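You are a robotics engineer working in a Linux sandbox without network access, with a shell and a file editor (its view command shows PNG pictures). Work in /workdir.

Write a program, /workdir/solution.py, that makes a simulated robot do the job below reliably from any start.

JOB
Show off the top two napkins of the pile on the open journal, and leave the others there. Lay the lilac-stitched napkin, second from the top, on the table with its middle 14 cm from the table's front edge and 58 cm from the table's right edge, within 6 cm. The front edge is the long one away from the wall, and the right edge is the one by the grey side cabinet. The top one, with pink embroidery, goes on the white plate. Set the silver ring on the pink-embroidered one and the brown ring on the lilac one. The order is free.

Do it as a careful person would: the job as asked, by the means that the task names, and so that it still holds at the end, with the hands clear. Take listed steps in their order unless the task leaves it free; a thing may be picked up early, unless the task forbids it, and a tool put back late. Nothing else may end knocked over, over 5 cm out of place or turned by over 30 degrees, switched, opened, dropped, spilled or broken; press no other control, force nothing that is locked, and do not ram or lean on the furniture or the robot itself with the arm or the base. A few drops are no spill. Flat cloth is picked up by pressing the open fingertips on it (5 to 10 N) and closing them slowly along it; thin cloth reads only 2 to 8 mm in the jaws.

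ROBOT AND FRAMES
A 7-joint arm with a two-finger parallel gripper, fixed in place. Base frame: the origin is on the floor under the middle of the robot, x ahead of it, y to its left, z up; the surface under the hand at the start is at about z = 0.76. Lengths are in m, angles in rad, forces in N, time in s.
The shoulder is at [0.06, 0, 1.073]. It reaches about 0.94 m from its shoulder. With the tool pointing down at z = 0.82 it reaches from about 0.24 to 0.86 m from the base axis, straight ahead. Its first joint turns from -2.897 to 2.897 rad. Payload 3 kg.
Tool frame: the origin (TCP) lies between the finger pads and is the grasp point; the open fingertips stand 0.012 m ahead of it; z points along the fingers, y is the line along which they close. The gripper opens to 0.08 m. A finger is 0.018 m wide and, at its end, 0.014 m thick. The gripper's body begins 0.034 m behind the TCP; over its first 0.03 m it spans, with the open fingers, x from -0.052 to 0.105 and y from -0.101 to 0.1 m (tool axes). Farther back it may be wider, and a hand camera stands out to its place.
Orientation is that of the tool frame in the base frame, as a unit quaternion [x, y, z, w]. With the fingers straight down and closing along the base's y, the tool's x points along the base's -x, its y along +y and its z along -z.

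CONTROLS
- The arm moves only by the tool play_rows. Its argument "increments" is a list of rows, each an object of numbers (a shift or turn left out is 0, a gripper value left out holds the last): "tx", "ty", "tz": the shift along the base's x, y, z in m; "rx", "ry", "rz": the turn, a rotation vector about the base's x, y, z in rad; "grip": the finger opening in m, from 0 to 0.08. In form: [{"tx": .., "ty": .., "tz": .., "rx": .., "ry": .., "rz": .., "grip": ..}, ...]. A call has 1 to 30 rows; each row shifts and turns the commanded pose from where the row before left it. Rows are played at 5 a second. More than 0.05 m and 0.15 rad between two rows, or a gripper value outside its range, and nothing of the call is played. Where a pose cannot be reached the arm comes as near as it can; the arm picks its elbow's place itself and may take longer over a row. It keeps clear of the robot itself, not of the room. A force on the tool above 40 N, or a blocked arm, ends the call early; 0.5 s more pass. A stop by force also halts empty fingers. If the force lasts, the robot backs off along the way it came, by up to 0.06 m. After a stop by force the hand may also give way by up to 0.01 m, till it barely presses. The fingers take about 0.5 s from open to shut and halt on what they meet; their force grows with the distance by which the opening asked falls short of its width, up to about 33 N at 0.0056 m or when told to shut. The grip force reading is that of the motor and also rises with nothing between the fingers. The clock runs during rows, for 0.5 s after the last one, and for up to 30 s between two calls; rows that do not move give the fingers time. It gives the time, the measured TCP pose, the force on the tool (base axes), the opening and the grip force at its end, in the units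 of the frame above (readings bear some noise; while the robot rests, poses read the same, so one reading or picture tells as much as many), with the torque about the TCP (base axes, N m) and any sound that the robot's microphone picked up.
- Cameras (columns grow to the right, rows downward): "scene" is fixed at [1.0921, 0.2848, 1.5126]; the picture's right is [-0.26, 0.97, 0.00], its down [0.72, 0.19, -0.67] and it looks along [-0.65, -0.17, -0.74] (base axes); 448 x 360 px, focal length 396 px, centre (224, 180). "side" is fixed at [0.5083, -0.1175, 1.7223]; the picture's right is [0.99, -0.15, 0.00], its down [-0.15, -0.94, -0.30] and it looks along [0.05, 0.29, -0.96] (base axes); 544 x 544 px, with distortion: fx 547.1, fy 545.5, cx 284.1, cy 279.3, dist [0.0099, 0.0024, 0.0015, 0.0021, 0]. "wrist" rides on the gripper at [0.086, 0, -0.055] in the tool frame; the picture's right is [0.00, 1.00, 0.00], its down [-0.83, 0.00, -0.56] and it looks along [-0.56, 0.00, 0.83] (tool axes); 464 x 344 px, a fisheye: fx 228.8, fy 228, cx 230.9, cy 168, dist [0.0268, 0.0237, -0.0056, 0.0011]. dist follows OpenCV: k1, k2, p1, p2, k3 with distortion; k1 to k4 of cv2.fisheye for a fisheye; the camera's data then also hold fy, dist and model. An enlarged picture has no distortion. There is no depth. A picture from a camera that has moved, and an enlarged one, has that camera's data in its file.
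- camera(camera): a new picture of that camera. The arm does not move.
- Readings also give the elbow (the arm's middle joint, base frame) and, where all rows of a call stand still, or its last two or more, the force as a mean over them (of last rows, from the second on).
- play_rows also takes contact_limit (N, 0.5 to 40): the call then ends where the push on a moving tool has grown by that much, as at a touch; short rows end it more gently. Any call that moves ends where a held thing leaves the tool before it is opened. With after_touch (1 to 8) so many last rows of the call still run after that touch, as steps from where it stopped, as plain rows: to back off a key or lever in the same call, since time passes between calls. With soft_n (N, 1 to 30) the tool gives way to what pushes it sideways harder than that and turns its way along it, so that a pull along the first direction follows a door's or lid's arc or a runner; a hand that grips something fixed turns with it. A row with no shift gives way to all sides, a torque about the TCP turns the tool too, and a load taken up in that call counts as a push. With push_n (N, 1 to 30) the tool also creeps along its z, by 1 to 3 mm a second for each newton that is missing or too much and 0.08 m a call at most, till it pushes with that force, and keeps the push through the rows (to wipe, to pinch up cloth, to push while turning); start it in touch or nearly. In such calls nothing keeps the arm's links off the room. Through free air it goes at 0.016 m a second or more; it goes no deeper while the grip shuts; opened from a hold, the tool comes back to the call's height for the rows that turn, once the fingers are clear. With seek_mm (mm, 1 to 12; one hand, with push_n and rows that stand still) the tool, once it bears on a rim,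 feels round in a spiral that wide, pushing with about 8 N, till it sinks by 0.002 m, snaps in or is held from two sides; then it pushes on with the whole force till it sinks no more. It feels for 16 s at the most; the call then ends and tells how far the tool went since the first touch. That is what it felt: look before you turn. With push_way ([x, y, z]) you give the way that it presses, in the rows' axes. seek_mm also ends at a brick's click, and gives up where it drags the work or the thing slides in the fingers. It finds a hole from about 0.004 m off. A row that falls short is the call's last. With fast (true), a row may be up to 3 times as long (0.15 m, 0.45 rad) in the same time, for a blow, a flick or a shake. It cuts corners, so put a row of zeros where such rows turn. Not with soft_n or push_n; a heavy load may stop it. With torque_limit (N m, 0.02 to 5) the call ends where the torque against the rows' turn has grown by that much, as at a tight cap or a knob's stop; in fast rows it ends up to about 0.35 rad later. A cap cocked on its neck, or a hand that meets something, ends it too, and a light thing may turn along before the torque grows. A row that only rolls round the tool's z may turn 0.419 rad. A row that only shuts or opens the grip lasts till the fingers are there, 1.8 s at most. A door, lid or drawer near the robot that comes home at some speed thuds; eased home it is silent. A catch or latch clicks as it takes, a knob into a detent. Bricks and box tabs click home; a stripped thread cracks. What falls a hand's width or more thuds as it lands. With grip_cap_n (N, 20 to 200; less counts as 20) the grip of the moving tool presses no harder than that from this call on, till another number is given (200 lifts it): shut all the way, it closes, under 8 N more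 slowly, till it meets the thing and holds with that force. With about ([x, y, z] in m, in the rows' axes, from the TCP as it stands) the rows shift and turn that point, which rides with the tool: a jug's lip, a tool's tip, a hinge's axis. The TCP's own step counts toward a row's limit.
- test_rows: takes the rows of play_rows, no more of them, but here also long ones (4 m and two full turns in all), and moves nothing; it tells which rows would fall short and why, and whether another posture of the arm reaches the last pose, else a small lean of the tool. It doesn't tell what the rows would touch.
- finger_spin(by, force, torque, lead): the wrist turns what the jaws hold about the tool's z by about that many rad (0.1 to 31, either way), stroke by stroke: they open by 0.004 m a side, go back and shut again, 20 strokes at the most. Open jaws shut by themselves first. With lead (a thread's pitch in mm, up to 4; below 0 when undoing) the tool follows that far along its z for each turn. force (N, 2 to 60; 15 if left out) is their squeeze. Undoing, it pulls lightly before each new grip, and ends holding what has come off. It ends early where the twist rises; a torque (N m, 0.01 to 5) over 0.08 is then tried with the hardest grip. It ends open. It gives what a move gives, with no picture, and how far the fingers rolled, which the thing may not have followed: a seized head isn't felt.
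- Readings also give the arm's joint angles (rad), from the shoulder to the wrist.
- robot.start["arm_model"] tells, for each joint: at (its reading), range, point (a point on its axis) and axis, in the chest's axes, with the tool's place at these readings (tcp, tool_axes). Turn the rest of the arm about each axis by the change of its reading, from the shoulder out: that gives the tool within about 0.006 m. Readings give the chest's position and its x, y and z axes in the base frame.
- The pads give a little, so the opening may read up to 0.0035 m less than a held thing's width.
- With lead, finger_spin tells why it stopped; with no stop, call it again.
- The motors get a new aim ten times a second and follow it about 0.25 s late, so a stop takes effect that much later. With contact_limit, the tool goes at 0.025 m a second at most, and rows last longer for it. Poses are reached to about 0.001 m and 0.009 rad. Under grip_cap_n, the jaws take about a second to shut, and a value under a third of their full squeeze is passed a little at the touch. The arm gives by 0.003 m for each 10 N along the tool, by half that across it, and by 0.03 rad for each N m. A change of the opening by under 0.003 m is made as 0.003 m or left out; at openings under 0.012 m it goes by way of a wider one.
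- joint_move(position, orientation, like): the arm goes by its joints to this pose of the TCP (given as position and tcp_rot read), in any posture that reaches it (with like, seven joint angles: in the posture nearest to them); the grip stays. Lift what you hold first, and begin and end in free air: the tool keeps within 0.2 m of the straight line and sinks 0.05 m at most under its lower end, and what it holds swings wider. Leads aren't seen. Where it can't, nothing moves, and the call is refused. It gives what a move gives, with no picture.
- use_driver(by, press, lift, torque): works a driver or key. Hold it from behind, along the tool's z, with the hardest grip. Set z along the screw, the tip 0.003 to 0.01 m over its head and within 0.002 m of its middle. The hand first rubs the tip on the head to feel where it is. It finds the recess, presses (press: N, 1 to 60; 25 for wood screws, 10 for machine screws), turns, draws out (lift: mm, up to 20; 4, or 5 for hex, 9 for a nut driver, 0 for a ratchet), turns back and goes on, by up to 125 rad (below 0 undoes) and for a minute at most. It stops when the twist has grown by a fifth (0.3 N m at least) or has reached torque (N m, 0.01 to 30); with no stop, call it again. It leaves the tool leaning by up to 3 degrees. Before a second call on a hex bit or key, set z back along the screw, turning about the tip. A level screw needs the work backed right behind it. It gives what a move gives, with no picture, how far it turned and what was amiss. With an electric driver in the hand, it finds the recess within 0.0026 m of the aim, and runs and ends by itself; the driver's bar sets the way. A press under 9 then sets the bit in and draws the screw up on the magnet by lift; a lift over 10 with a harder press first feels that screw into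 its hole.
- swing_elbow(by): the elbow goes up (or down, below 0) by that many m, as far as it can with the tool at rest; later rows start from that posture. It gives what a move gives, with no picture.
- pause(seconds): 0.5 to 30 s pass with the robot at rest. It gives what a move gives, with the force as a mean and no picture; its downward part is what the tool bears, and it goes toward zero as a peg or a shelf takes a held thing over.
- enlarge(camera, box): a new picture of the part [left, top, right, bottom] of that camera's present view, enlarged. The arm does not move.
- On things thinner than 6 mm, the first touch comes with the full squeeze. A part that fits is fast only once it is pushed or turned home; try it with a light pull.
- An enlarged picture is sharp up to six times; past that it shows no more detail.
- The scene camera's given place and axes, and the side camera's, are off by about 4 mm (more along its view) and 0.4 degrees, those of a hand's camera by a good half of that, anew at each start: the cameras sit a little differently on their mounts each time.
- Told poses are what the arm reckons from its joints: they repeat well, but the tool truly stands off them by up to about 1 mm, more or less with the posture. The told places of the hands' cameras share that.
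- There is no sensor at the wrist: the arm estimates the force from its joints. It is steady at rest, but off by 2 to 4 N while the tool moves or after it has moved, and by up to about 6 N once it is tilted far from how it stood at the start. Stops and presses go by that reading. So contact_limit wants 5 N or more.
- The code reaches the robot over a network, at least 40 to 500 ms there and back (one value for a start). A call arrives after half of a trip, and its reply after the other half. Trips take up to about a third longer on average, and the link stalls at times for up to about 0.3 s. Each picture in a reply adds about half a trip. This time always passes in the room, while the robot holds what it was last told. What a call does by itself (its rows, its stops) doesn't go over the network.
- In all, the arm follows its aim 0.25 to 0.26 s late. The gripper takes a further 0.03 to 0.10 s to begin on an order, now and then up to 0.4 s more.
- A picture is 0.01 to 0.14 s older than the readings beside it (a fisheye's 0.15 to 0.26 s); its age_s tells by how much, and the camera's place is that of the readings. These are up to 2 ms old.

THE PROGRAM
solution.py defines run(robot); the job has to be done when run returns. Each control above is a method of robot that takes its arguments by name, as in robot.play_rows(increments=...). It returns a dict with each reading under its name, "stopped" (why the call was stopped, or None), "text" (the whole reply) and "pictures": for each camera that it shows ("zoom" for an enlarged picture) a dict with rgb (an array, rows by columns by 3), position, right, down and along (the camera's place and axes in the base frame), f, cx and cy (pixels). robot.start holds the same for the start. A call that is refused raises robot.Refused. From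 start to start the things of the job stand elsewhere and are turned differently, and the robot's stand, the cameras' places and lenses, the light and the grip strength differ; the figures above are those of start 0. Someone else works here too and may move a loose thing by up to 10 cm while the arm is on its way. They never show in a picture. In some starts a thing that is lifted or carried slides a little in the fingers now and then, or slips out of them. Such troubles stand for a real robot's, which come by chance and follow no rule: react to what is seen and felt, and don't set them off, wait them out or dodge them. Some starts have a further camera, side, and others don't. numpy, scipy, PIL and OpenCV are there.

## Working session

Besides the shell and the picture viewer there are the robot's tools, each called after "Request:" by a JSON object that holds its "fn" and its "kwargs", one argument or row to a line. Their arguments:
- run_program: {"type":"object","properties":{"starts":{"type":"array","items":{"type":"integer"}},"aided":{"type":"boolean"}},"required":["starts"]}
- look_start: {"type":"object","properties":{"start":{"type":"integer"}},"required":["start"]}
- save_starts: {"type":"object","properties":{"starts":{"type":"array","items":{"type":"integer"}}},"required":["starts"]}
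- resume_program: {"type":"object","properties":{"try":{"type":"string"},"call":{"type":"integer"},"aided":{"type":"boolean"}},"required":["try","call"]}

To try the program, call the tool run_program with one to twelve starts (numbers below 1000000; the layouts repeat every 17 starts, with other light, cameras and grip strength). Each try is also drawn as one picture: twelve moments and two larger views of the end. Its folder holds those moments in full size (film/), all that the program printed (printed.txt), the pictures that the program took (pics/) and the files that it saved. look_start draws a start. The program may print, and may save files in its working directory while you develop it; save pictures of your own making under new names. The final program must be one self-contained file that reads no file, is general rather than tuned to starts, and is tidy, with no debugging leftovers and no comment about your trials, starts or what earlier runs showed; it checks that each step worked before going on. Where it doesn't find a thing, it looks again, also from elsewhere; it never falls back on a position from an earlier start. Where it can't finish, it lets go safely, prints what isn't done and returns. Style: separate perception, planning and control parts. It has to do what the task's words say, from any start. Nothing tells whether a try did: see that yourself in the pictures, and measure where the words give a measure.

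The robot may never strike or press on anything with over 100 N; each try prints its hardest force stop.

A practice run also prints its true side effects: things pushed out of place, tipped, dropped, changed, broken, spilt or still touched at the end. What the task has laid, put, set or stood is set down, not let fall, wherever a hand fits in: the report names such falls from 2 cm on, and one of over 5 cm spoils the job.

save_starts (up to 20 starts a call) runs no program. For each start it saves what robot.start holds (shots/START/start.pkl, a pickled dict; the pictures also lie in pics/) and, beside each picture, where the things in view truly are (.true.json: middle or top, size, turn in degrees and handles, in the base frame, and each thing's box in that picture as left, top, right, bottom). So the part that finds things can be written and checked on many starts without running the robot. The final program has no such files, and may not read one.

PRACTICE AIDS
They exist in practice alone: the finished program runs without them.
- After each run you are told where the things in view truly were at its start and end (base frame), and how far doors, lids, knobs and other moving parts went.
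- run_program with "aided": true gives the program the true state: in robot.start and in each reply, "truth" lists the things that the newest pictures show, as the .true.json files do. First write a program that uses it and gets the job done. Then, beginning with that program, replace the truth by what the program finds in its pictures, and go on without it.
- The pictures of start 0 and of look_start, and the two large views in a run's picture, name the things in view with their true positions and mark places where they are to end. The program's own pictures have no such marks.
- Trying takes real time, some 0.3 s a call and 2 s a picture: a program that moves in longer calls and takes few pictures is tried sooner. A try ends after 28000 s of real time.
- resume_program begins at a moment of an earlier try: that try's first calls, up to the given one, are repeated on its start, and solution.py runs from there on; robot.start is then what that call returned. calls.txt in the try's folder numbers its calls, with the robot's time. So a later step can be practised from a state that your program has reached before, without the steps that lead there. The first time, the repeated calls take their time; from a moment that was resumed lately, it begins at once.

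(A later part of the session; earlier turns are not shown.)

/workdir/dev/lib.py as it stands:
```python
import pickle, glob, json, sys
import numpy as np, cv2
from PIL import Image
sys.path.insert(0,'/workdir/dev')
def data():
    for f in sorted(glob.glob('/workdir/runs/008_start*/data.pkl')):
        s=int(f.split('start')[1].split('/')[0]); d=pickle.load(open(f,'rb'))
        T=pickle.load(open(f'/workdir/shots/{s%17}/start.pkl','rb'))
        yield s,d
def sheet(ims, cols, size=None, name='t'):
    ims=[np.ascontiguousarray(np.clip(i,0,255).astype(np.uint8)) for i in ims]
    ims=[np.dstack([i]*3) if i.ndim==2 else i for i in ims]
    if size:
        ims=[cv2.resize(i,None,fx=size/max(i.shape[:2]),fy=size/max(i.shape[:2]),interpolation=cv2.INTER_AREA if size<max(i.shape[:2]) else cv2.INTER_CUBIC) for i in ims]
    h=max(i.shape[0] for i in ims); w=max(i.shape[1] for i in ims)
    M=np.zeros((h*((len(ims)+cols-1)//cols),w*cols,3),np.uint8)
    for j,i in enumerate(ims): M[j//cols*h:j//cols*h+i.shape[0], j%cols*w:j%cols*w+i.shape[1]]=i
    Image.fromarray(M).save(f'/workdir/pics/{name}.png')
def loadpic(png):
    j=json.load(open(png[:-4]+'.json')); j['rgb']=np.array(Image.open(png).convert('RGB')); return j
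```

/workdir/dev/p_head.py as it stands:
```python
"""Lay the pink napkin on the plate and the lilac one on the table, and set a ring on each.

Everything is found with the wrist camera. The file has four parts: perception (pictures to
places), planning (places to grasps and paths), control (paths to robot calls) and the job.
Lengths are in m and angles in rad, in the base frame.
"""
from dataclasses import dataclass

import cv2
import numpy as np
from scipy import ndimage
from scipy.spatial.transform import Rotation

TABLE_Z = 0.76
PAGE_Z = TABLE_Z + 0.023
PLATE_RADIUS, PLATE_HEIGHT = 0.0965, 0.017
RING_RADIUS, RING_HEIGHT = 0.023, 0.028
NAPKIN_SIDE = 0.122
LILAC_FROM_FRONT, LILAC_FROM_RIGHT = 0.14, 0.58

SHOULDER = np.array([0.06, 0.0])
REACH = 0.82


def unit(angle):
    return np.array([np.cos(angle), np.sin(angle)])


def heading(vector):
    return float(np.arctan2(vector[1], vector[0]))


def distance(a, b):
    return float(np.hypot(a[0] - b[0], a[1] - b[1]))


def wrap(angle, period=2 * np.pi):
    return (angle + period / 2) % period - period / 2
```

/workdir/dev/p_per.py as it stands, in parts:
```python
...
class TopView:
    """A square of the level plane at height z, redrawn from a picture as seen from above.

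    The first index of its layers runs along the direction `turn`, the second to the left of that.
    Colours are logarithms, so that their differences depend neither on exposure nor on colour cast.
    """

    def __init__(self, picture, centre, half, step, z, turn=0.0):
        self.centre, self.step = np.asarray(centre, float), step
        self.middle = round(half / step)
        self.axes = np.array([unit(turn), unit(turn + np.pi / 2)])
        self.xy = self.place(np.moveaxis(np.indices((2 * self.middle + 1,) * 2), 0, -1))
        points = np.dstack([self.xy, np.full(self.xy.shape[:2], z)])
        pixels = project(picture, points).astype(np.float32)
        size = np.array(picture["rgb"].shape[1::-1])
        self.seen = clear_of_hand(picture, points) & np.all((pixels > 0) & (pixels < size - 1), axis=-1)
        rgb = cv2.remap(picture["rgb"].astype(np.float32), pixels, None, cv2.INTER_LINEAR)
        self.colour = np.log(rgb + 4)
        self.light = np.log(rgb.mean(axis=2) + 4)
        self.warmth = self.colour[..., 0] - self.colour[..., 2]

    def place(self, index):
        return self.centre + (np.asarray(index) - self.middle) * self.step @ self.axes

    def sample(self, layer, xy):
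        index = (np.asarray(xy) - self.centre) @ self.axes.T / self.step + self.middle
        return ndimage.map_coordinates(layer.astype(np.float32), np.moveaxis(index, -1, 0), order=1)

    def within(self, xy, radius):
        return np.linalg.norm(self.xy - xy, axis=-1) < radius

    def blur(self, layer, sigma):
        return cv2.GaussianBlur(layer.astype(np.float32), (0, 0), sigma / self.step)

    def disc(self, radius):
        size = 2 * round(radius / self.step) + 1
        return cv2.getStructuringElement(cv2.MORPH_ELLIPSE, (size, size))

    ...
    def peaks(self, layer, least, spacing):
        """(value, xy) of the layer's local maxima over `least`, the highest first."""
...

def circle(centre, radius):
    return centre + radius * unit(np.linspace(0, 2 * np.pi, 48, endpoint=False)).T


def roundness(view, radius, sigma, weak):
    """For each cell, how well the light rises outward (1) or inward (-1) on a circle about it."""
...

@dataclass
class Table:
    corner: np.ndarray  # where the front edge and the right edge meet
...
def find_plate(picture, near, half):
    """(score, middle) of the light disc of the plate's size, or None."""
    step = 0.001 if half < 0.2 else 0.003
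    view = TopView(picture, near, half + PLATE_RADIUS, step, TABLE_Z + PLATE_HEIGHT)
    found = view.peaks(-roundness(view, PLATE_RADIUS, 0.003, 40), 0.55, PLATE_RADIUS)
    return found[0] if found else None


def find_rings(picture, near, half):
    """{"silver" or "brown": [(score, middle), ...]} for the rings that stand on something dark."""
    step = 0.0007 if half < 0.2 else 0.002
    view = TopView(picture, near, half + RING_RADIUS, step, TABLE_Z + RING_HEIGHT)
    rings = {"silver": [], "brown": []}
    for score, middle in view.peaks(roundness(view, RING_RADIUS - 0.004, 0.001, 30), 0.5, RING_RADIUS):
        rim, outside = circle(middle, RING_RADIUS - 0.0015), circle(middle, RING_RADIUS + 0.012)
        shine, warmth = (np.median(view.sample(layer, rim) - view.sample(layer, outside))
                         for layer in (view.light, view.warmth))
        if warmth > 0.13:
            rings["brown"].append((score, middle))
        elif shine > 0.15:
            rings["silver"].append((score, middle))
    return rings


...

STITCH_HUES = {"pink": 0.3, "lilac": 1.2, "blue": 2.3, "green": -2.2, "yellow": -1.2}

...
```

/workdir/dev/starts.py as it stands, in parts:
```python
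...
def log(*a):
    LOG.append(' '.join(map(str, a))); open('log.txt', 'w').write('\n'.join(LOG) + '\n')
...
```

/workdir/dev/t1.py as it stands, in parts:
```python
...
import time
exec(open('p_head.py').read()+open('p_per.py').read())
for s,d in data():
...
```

View /workdir/pics/t.png

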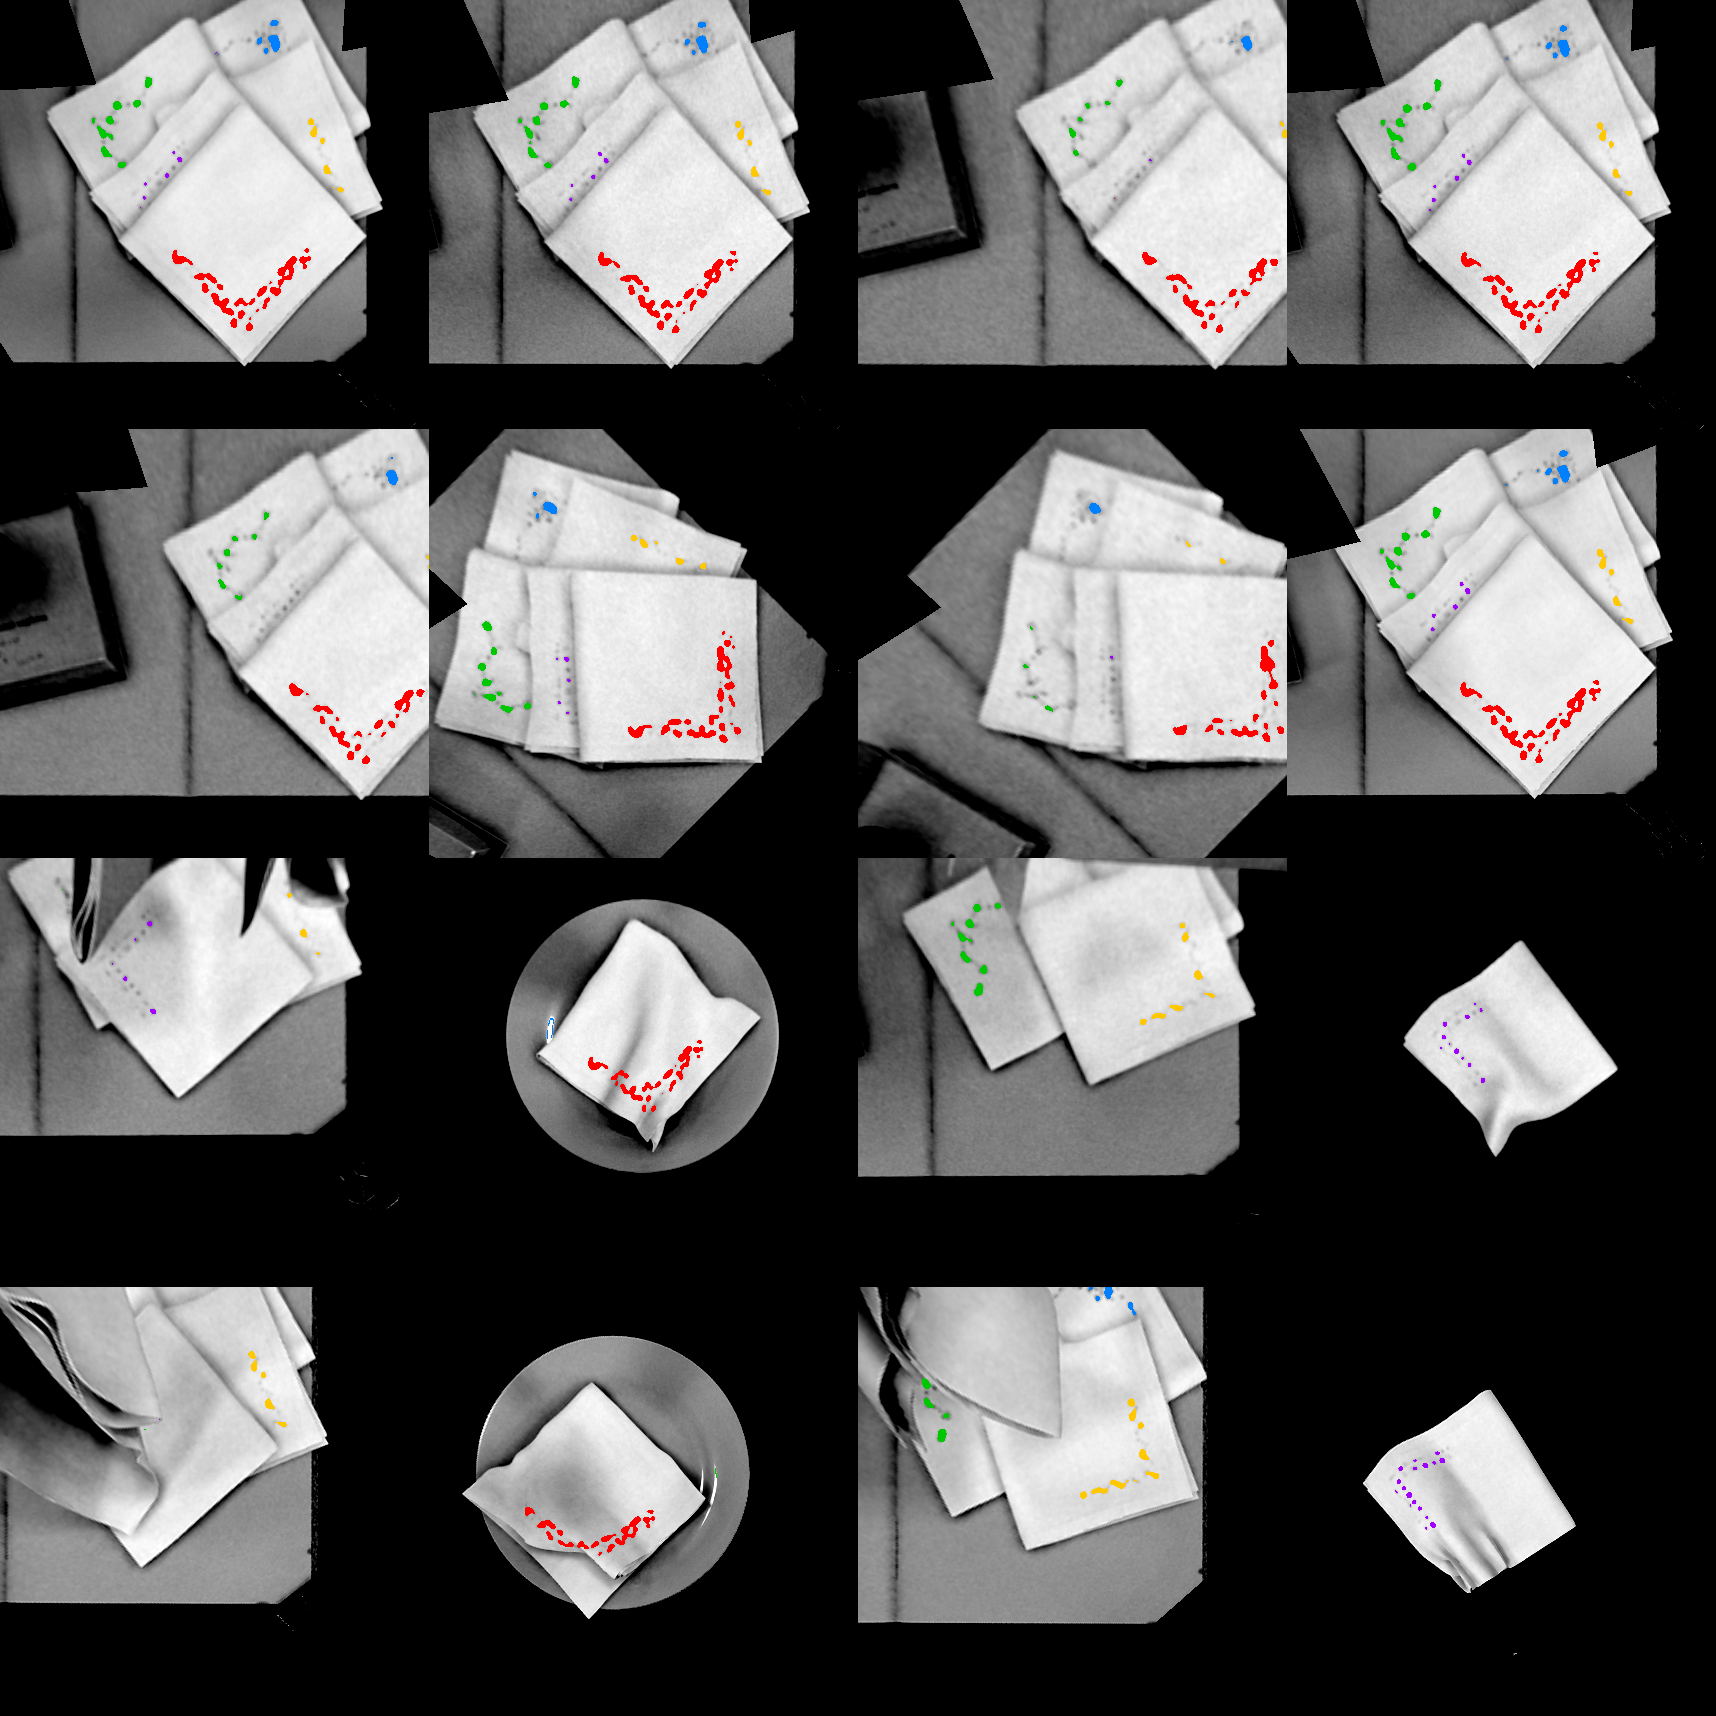

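```bash
cd /workdir/dev; python3 - <<'EOF'
s=open('p_per.py').read()
a=s.index('def circle('); b=s.index('@dataclass\nclass Table')
s=s[:a]+'''def circle(radius):
    """Points on a circle about the origin."""
    return radius * unit(np.linspace(0, 2 * np.pi, 180, endpoint=False)).T


def edges_from(corner, diagonal, start, end):
    """Points on the two edges that leave a square's corner, and the inward direction at each."""
    run = np.linspace(start, end, 40)[:, None]
    one, other = unit(diagonal - np.pi / 4), unit(diagonal + np.pi / 4)
    return corner + np.vstack([run * one, run * other]), np.repeat([other, one], len(run), axis=0)


def outline_match(view, slopes, points, directions):
    """For each cell, how well (-1 to 1) the light rises in these directions at these points about it."""
    cells = np.round(points / view.step).astype(int)
    reach = np.abs(cells).max()
    kernels = np.zeros((2 * reach + 1, 2 * reach + 1, 2), np.float32)
    np.add.at(kernels, tuple((cells + reach).T), directions / len(points))
    return sum(cv2.filter2D(slopes[k], -1, kernels[..., k], borderType=cv2.BORDER_CONSTANT) for k in range(2))


'''+s[b:]
s=s.replace("found = view.peaks(-roundness(view, PLATE_RADIUS, 0.003, 40), 0.55, PLATE_RADIUS)","match = outline_match(view, view.slopes(0.003, 40), circle(PLATE_RADIUS), circle(-1))\n    found = view.peaks(match, 0.5, PLATE_RADIUS)")
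s=s.replace("    for score, middle in view.peaks(roundness(view, RING_RADIUS - 0.004, 0.001, 30), 0.5, RING_RADIUS):","    match = outline_match(view, view.slopes(0.001, 30), circle(RING_RADIUS - 0.004), circle(1))\n    for score, middle in view.peaks(match, 0.6, RING_RADIUS):")
s=s.replace("circle(middle, RING_RADIUS - 0.0015), circle(middle, RING_RADIUS + 0.012)","middle + circle(RING_RADIUS - 0.0015), middle + circle(RING_RADIUS + 0.012)")
# no turned views
s=s.replace('''    The first index of its layers runs along the direction `turn`, the second to the left of that.
''','''    The first index of its layers runs along x, the second along y.
''').replace("step, z, turn=0.0):","step, z):").replace("        self.axes = np.array([unit(turn), unit(turn + np.pi / 2)])\n","")
s=s.replace("self.xy = self.place(np.moveaxis(np.indices((2 * self.middle + 1,) * 2), 0, -1))","self.xy = self.centre + step * (np.moveaxis(np.indices((2 * self.middle + 1,) * 2), 0, -1) - self.middle)")
s=s.replace('''    def place(self, index):
        return self.centre + (np.asarray(index) - self.middle) * self.step @ self.axes

''','').replace(" @ self.axes.T / self.step"," / self.step")
a=s.index('STITCH_HUES')
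s=s[:a]+'''STITCH_HUES = {"pink": 0.3, "lilac": 1.25, "blue": 2.3, "green": -2.2, "yellow": -1.2}


class ClothView(TopView):
    """A close top view of white cloth, with the places of the stitches of each colour."""

    def __init__(self, picture, centre, z):
        super().__init__(picture, centre, 0.17, 0.0008, z)
        self.white = cv2.erode(self.blur(self.light, 0.002) * self.seen, self.disc(0.008)).max()
        plain = cv2.medianBlur(np.uint8(np.exp(self.colour) - 3.5), 21)
        contrast = self.blur(self.colour, 0.0008) - self.blur(np.log(plain + 4.0), 0.003)
        red, green, blue = np.moveaxis(contrast, -1, 0)
        tint = (red - green) + 1j * (blue - green)
        on_white = self.seen & (self.blur(self.light, 0.003) > self.white - 0.3)
        on_white = cv2.erode(np.uint8(on_white), self.disc(0.004)) > 0
        grain = np.median(np.abs(tint[on_white])) if on_white.any() else 0.0
        tinted = on_white & (np.abs(tint) > max(0.022, 4 * grain)) & (contrast.mean(axis=2) < -0.01)
        self.stitches = {colour: self.xy[tinted & (np.abs(wrap(np.angle(tint) - hue)) < 0.42)]
                         for colour, hue in STITCH_HUES.items()}

    def embroidery(self, colour):
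        """The middle of the embroidery of this colour, or None."""
        points = self.stitches[colour]
        if len(points) * self.step ** 2 < (120e-6 if colour == "pink" else 20e-6):
            return None
        return np.median(points, axis=0)


@dataclass
class Napkin:
    middle: np.ndarray
    piled: bool                # whether it lies on the other napkins
    corner: np.ndarray = None  # in the pile: its corner that has the least cloth beside it


def find_napkin(view, colour):
    embroidery = view.embroidery(colour)
    if embroidery is None:
        return None
    others = [view.embroidery(other) for other in ("yellow", "green")]
    if any(other is not None and distance(other, embroidery) < 0.17 for other in others):
        return find_piled_napkin(view, embroidery)
    return Napkin(view.xy[cloth_patch(view, embroidery)].mean(axis=0), piled=False)


def cloth_patch(view, inside):
    """The cells of the napkin that lies alone at `inside`: the widest white patch that is small enough."""
    light = view.blur(view.light, 0.001) * view.seen
    for darker in (0.6, 0.45, 0.3, 0.24, 0.19, 0.15):
        white = ndimage.binary_fill_holes(light > view.white - darker)
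        labels = ndimage.label(cv2.morphologyEx(np.uint8(white), cv2.MORPH_OPEN, view.disc(0.004)))[0]
        near = labels[view.within(inside, 0.03) & (labels > 0)]
        patch = labels == np.bincount(near).argmax() if len(near) else view.within(inside, 0.03)
        if patch.sum() * view.step ** 2 < 1.45 * NAPKIN_SIDE ** 2:
            break
    return patch


def find_piled_napkin(view, embroidery):
    """The top napkin, as the square about its embroidery whose edges all show against their shadows."""
    slopes, near = view.slopes(0.0015, 8), view.within(embroidery, 0.06)
    half_diagonal = NAPKIN_SIDE / np.sqrt(2)

    def fit(turn):
        diagonals = turn + np.pi / 2 * np.arange(4)
        corners = -half_diagonal * unit(diagonals).T
        halves = [edges_from(*pair, 0.004, NAPKIN_SIDE / 2) for pair in zip(corners, diagonals)]
        match = outline_match(view, slopes, *map(np.vstack, zip(*halves))) * near
        middle = view.xy.reshape(-1, 2)[match.argmax()]
        return match.max(), turn, middle, middle + corners

    turn = max(map(fit, np.radians(np.arange(0, 90, 3.0))), key=lambda f: f[0])[1]
    score, turn, middle, corners = max(map(fit, turn + np.radians(np.arange(-2, 2.1, 0.5))), key=lambda f: f[0])
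    offsets = view.xy - middle
    outside = np.abs(offsets @ np.array([unit(turn + np.pi / 4), unit(turn - np.pi / 4)]).T).max(axis=-1)
    beside = view.seen & (outside > NAPKIN_SIDE / 2 + 0.005)
    cloth = np.clip((view.light - view.white + 0.25) / 0.15, 0, 1)
    crowding = [np.mean(np.where(view.seen, cloth * beside, 1)[view.within(c, 0.05)]) for c in corners]
    print("square", round(float(score), 2), np.round(crowding, 2))
    return Napkin(middle, piled=True, corner=corners[np.argmin(crowding)])


def find_corner(picture, near, diagonal):
    """Exactly where a napkin's corner lies on the page, given the direction of its diagonal, or None."""
    view = TopView(picture, near, 0.06, 0.0004, PAGE_Z + 0.002)
    match = outline_match(view, view.slopes(0.0008, 60), *edges_from(np.zeros(2), diagonal, 0.004, 0.03))
    found = view.peaks(match * view.within(near, 0.015), 0.3, 0.03)
    print("corner", found and round(found[0][0], 2))
    return found[0][1] if found else None
'''
open('p_per.py','w').write(s)
EOF
python3 t1.py | sed -n 1,12p
cat > t3.py <<'EOF'
from lib import *
import time
exec(open('p_head.py').read()+open('p_per.py').read())
ims=[]
COL={'pink':(255,0,0),'lilac':(160,0,255),'blue':(0,128,255),'green':(0,200,0),'yellow':(255,200,0)}
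def show(p,c,colour,z=0.788,true=None):
    t0=time.time(); v=ClothView(p,c,z); n=find_napkin(v,colour)
    im=np.clip(np.dstack([(v.light-v.white+0.6)*400]*3)*v.seen[...,None],0,255).astype(np.uint8).copy(); N={}
    ix=lambda q:np.round((q-v.centre)/v.step+v.middle).astype(int)
    for k in COL:
        q=v.stitches[k]; N[k]=round(len(q)*0.64); i=ix(q); im[i[:,0],i[:,1]]=COL[k]
    if n:
        cv2.circle(im,ix(n.middle)[::-1].tolist(),4,(0,255,255),-1)
        if n.piled:
            k=find_corner(p,n.corner,heading(n.middle-n.corner))
            cv2.circle(im,ix(n.corner)[::-1].tolist(),4,(255,0,255),1)
            if k is not None: cv2.circle(im,ix(k)[::-1].tolist(),2,(255,255,0),-1)
            if true is not None: print('  err',np.round((n.corner-true)*1000),np.round((k-true)*1000))
    ims.append(im[::-1,::-1]); print(N,f'{time.time()-t0:.1f}s')
for s,d in list(data()):
    t=[t for t in d['truth'] if 'pink' in t['name']][0]; c=np.array(t['centre'][:2])
    show([p for t,p,_,_ in d['pics'] if t=='pilez'][0],c+.02,'pink',true=np.array(t['own_corners'][0][:2]))
ims=ims[4:8]
for r in ['006_start0','006_start2','006_start4','006_start12']:
    fs=sorted(glob.glob(f'/workdir/runs/{r}/pics/0*_wrist.png'))[1:]
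    for f,col in zip(fs,['lilac','pink',None,'lilac']):
        if not col: continue
        z=[g for k in (1,2) for g in glob.glob(f[:-13]+'%03d_zoom.png'%(int(f[-13:-10])+k))]
        p=loadpic(z[0] if z else f)
        for k in('position','right','down','along'): p[k]=np.array(p[k])
        show(p,p['position'][:2]+p['along'][:2]*0.1,col,0.788 if f==fs[0] else 0.77)
sheet(ims,4)
EOF
python3 t3.py
```

```text
102 goal err [ 5. -5.] turn 0.0 0.5s
   plate [None, (0.95, [3, -1]), (0.95, [0, -1]), (0.96, [-3, -1])] (0.97, [-1, -1]) 0.3s
   silver [[(0.91, [5, 1])], [(0.92, [3, -3])], [(0.92, [1, -3])], [(0.88, [-3, -5])], [(0.99, [0, -1])], [(0.98, [0, -1])]]
   brown [[(0.98, [4, 1])], [(0.96, [2, -3])], [(0.96, [0, -1])], [(0.98, [-2, -3])], [(0.97, [2, -1])], [(0.99, [0, -1])]]
0.4s
103 goal err [3. 1.] turn 0.25 0.5s
   plate [None, (0.82, [0, 1]), (0.95, [-3, 1]), (0.96, [-3, 1])] (0.97, [-2, 1]) 0.3s
   silver [[(0.92, [-1, -1])], [(0.91, [-1, -1])], [(0.91, [-1, -3])], [], [(0.99, [-2, 0])], []]
   brown [[(0.97, [-1, -1])], [(0.95, [-1, 1])], [(0.97, [-1, -1])], [], [], [(0.98, [-2, 0])]]
0.4s
105 goal err [ 8. -3.] turn -0.5 0.5s
   plate [None, (0.69, [5, 2]), (0.95, [-1, -1]), (0.95, [-1, -4])] (0.97, [-1, -1]) 0.3s
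square 0.89 [0.   0.11 0.62 0.17]
corner 0.88
  err [ 6. -1.] [ 1. -1.]
{'pink': 906, 'lilac': 85, 'blue': 244, 'green': 390, 'yellow': 166} 0.6s
square 0.87 [0.   0.12 0.62 0.16]
corner 0.89
  err [5. 1.] [-0.  0.]
{'pink': 888, 'lilac': 82, 'blue': 215, 'green': 414, 'yellow': 164} 0.5s
square 0.9 [0.   0.11 0.61 0.17]
corner 0.87
  err [6. 0.] [2. 0.]
{'pink': 892, 'lilac': 59, 'blue': 189, 'green': 363, 'yellow': 164} 0.5s
square 0.9 [0.   0.11 0.62 0.17]
corner 0.88
  err [ 4. -2.] [-0. -3.]
{'pink': 871, 'lilac': 84, 'blue': 246, 'green': 403, 'yellow': 167} 0.5s
square 0.81 [0.   0.12 0.62 0.16]
corner 0.88
  err [ 7. -4.] [ 1. -4.]
{'pink': 916, 'lilac': 70, 'blue': 196, 'green': 376, 'yellow': 170} 0.5s
square 0.92 [0.   0.1  0.61 0.17]
corner 0.89
  err [ 7. -1.] [ 4. -1.]
{'pink': 897, 'lilac': 92, 'blue': 214, 'green': 393, 'yellow': 170} 0.5s
square 0.8 [0.   0.11 0.64 0.16]
corner 0.84
  err [3. 2.] [ 0. -2.]
{'pink': 895, 'lilac': 88, 'blue': 175, 'green': 378, 'yellow': 147} 0.5s
square 0.82 [0.   0.12 0.62 0.16]
corner 0.88
  err [6. 1.] [0. 0.]
{'pink': 928, 'lilac': 61, 'blue': 207, 'green': 371, 'yellow': 176} 0.5s
square 0.88 [0.   0.11 0.63 0.17]
corner 0.87
  err [4. 4.] [1. 1.]
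{'pink': 897, 'lilac': 46, 'blue': 183, 'green': 320, 'yellow': 155} 0.5s
square 0.87 [0.   0.12 0.61 0.16]
corner 0.9
  err [ 4. -3.] [-1. -4.]
{'pink': 932, 'lilac': 95, 'blue': 236, 'green': 382, 'yellow': 172} 0.5s
square 0.8 [0.22 0.1  0.11 0.01]
corner 0.96
{'pink': 3, 'lilac': 125, 'blue': 0, 'green': 15, 'yellow': 77} 0.5s
{'pink': 621, 'lilac': 0, 'blue': 3, 'green': 0, 'yellow': 0} 0.1s
{'pink': 0, 'lilac': 269, 'blue': 0, 'green': 0, 'yellow': 0} 0.1s
square 0.85 [0.22 0.42 0.16 0.  ]
corner 0.91
{'pink': 10, 'lilac': 161, 'blue': 0, 'green': 338, 'yellow': 73} 0.5s
{'pink': 567, 'lilac': 0, 'blue': 0, 'green': 0, 'yellow': 0} 0.1s
{'pink': 0, 'lilac': 274, 'blue': 0, 'green': 0, 'yellow': 0} 0.1s
square 0.57 [0.   0.17 0.36 0.32]
corner 0.92
{'pink': 0, 'lilac': 40, 'blue': 214, 'green': 44, 'yellow': 158} 0.5s
{'pink': 507, 'lilac': 0, 'blue': 0, 'green': 0, 'yellow': 0} 0.1s
{'pink': 0, 'lilac': 259, 'blue': 0, 'green': 0, 'yellow': 0} 0.1s
{'pink': 306, 'lilac': 12, 'blue': 140, 'green': 1, 'yellow': 145} 0.1s
{'pink': 722, 'lilac': 0, 'blue': 0, 'green': 0, 'yellow': 0} 0.1s
{'pink': 0, 'lilac': 284, 'blue': 0, 'green': 0, 'yellow': 0} 0.1s
```

View /workdir/pics/t.png

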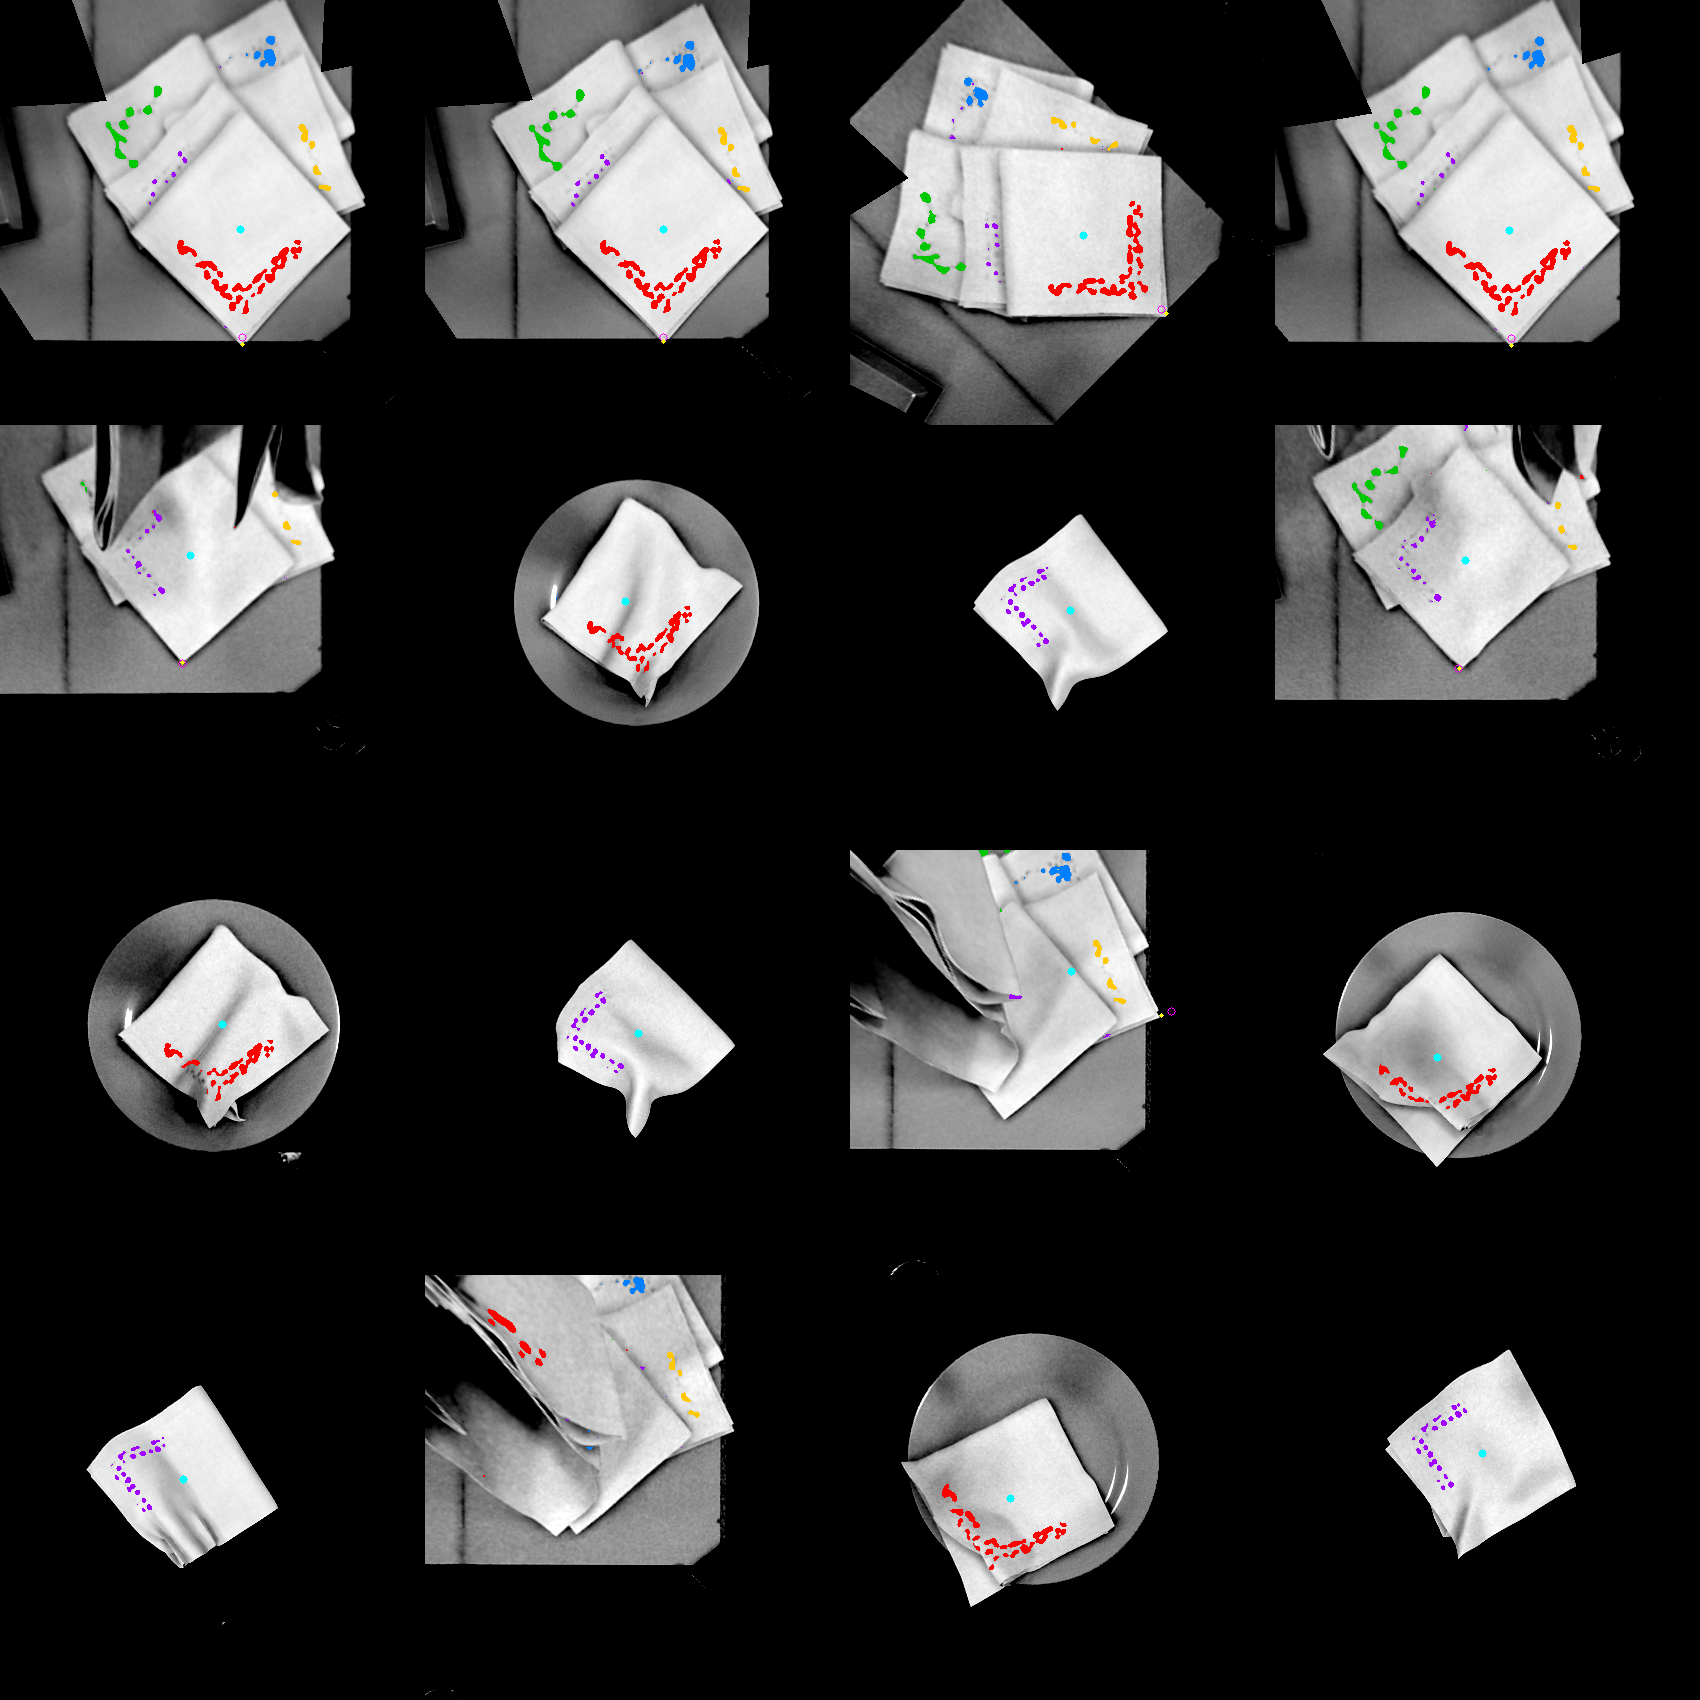

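```bash
cd /workdir; python3 - <<'EOF'
import pickle,numpy as np
d=pickle.load(open('shots/0/start.pkl','rb'))
m=d['arm_model']; 
print({k:v for k,v in m.items() if k!='joints'} if isinstance(m,dict) else m)
for j in (m['joints'] if isinstance(m,dict) else []): print(j)
EOF
sed -n 1,24p runs/006_start0/calls.txt | cut -c1-220; grep -h "pinch z" runs/006_*/log.txt | head -16; cat runs/006_start0/printed.txt | head
```

```text
{'at': [0.73827, -0.37071, 0.01484, 2.46126, 0.00716, 1.05191, 0.74944], 'range': [[-2.86234, 2.86234], [-1.72788, 1.72788], [-2.86234, 2.86234], [0.10472, 3.03687], [-2.86234, 2.86234], [-0.57596, 3.12414], [-3.64774, 2.07694]], 'point': [[0.06, 0.0, 0.0], [0.06, 0.0, 0.0], [-0.0247, -0.077, 0.2945], [0.0314, -0.0244, 0.3244], [0.3051, 0.2308, 0.2053], [0.3051, 0.2308, 0.2053], [0.3695, 0.2907, 0.0982]], 'axis': [[0.0, 0.0, 1.0], [-0.673, 0.7397, 0.0], [-0.2679, -0.2438, 0.9321], [-0.6831, 0.7303, -0.0054], [0.6356, 0.591, -0.4967], [-0.6806, 0.7327, 0.0008], [-0.0012, 0.0, -1.0]], 'slides': [False, False, False, False, False, False, False], 'tcp': [0.3694, 0.2907, -0.0018], 'tool_axes': [[-1.0, 0.0008, 0.0012], [0.0008, 1.0, 0.0], [-0.0012, 0.0, -1.0]]}
1 2.6 s play_rows
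2 3.5 s play_rows
3 5.4 s play_rows
4 16.1 s play_rows
5 17.7 s play_rows
6 19.7 s play_rows
7 19.7 s camera
8 19.9 s enlarge
9 22.2 s play_rows
10 22.3 s enlarge
11 23.5 s play_rows
12 26.3 s play_rows
13 28.1 s play_rows
14 31.3 s play_rows
15 32.5 s play_rows
16 33.7 s play_rows
17 33.7 s camera
18 33.9 s enlarge
19 35.9 s play_rows
20 37.0 s play_rows
21 38.9 s play_rows
22 44.6 s play_rows
23 46.2 s play_rows
24 48.1 s play_rows
  pinch z 0.7952 gap 0.004 6.1
  pinch z 0.7953 gap 0.0036 32.5
  pinch z 0.7982 gap 0.0059 18.5
  pinch z 0.7981 gap 0.0024 14.7
  pinch z 0.7979 gap 0.0071 9.9
  pinch z 0.7963 gap 0.005 8.7
  pinch z 0.7978 gap 0.0086 18.7
  pinch z 0.7973 gap 0.0051 6.5
  pinch z 0.7953 gap 0.0036 14.5
  pinch z 0.7953 gap 0.0038 33.3
  pinch z 0.7977 gap 0.0042 25.9
  pinch z 0.7994 gap 0.0083 14.0
  pinch z 0.7984 gap 0.0046 42.9
  pinch z 0.7979 gap 0.0035 42.9
  pinch z 0.7976 gap 0.0055 8.1
  pinch z 0.7974 gap 0.0044 8.7Traceback (most recent call last):
  File "<stdin>", line 5, in <module>
KeyError: 'joints'
```

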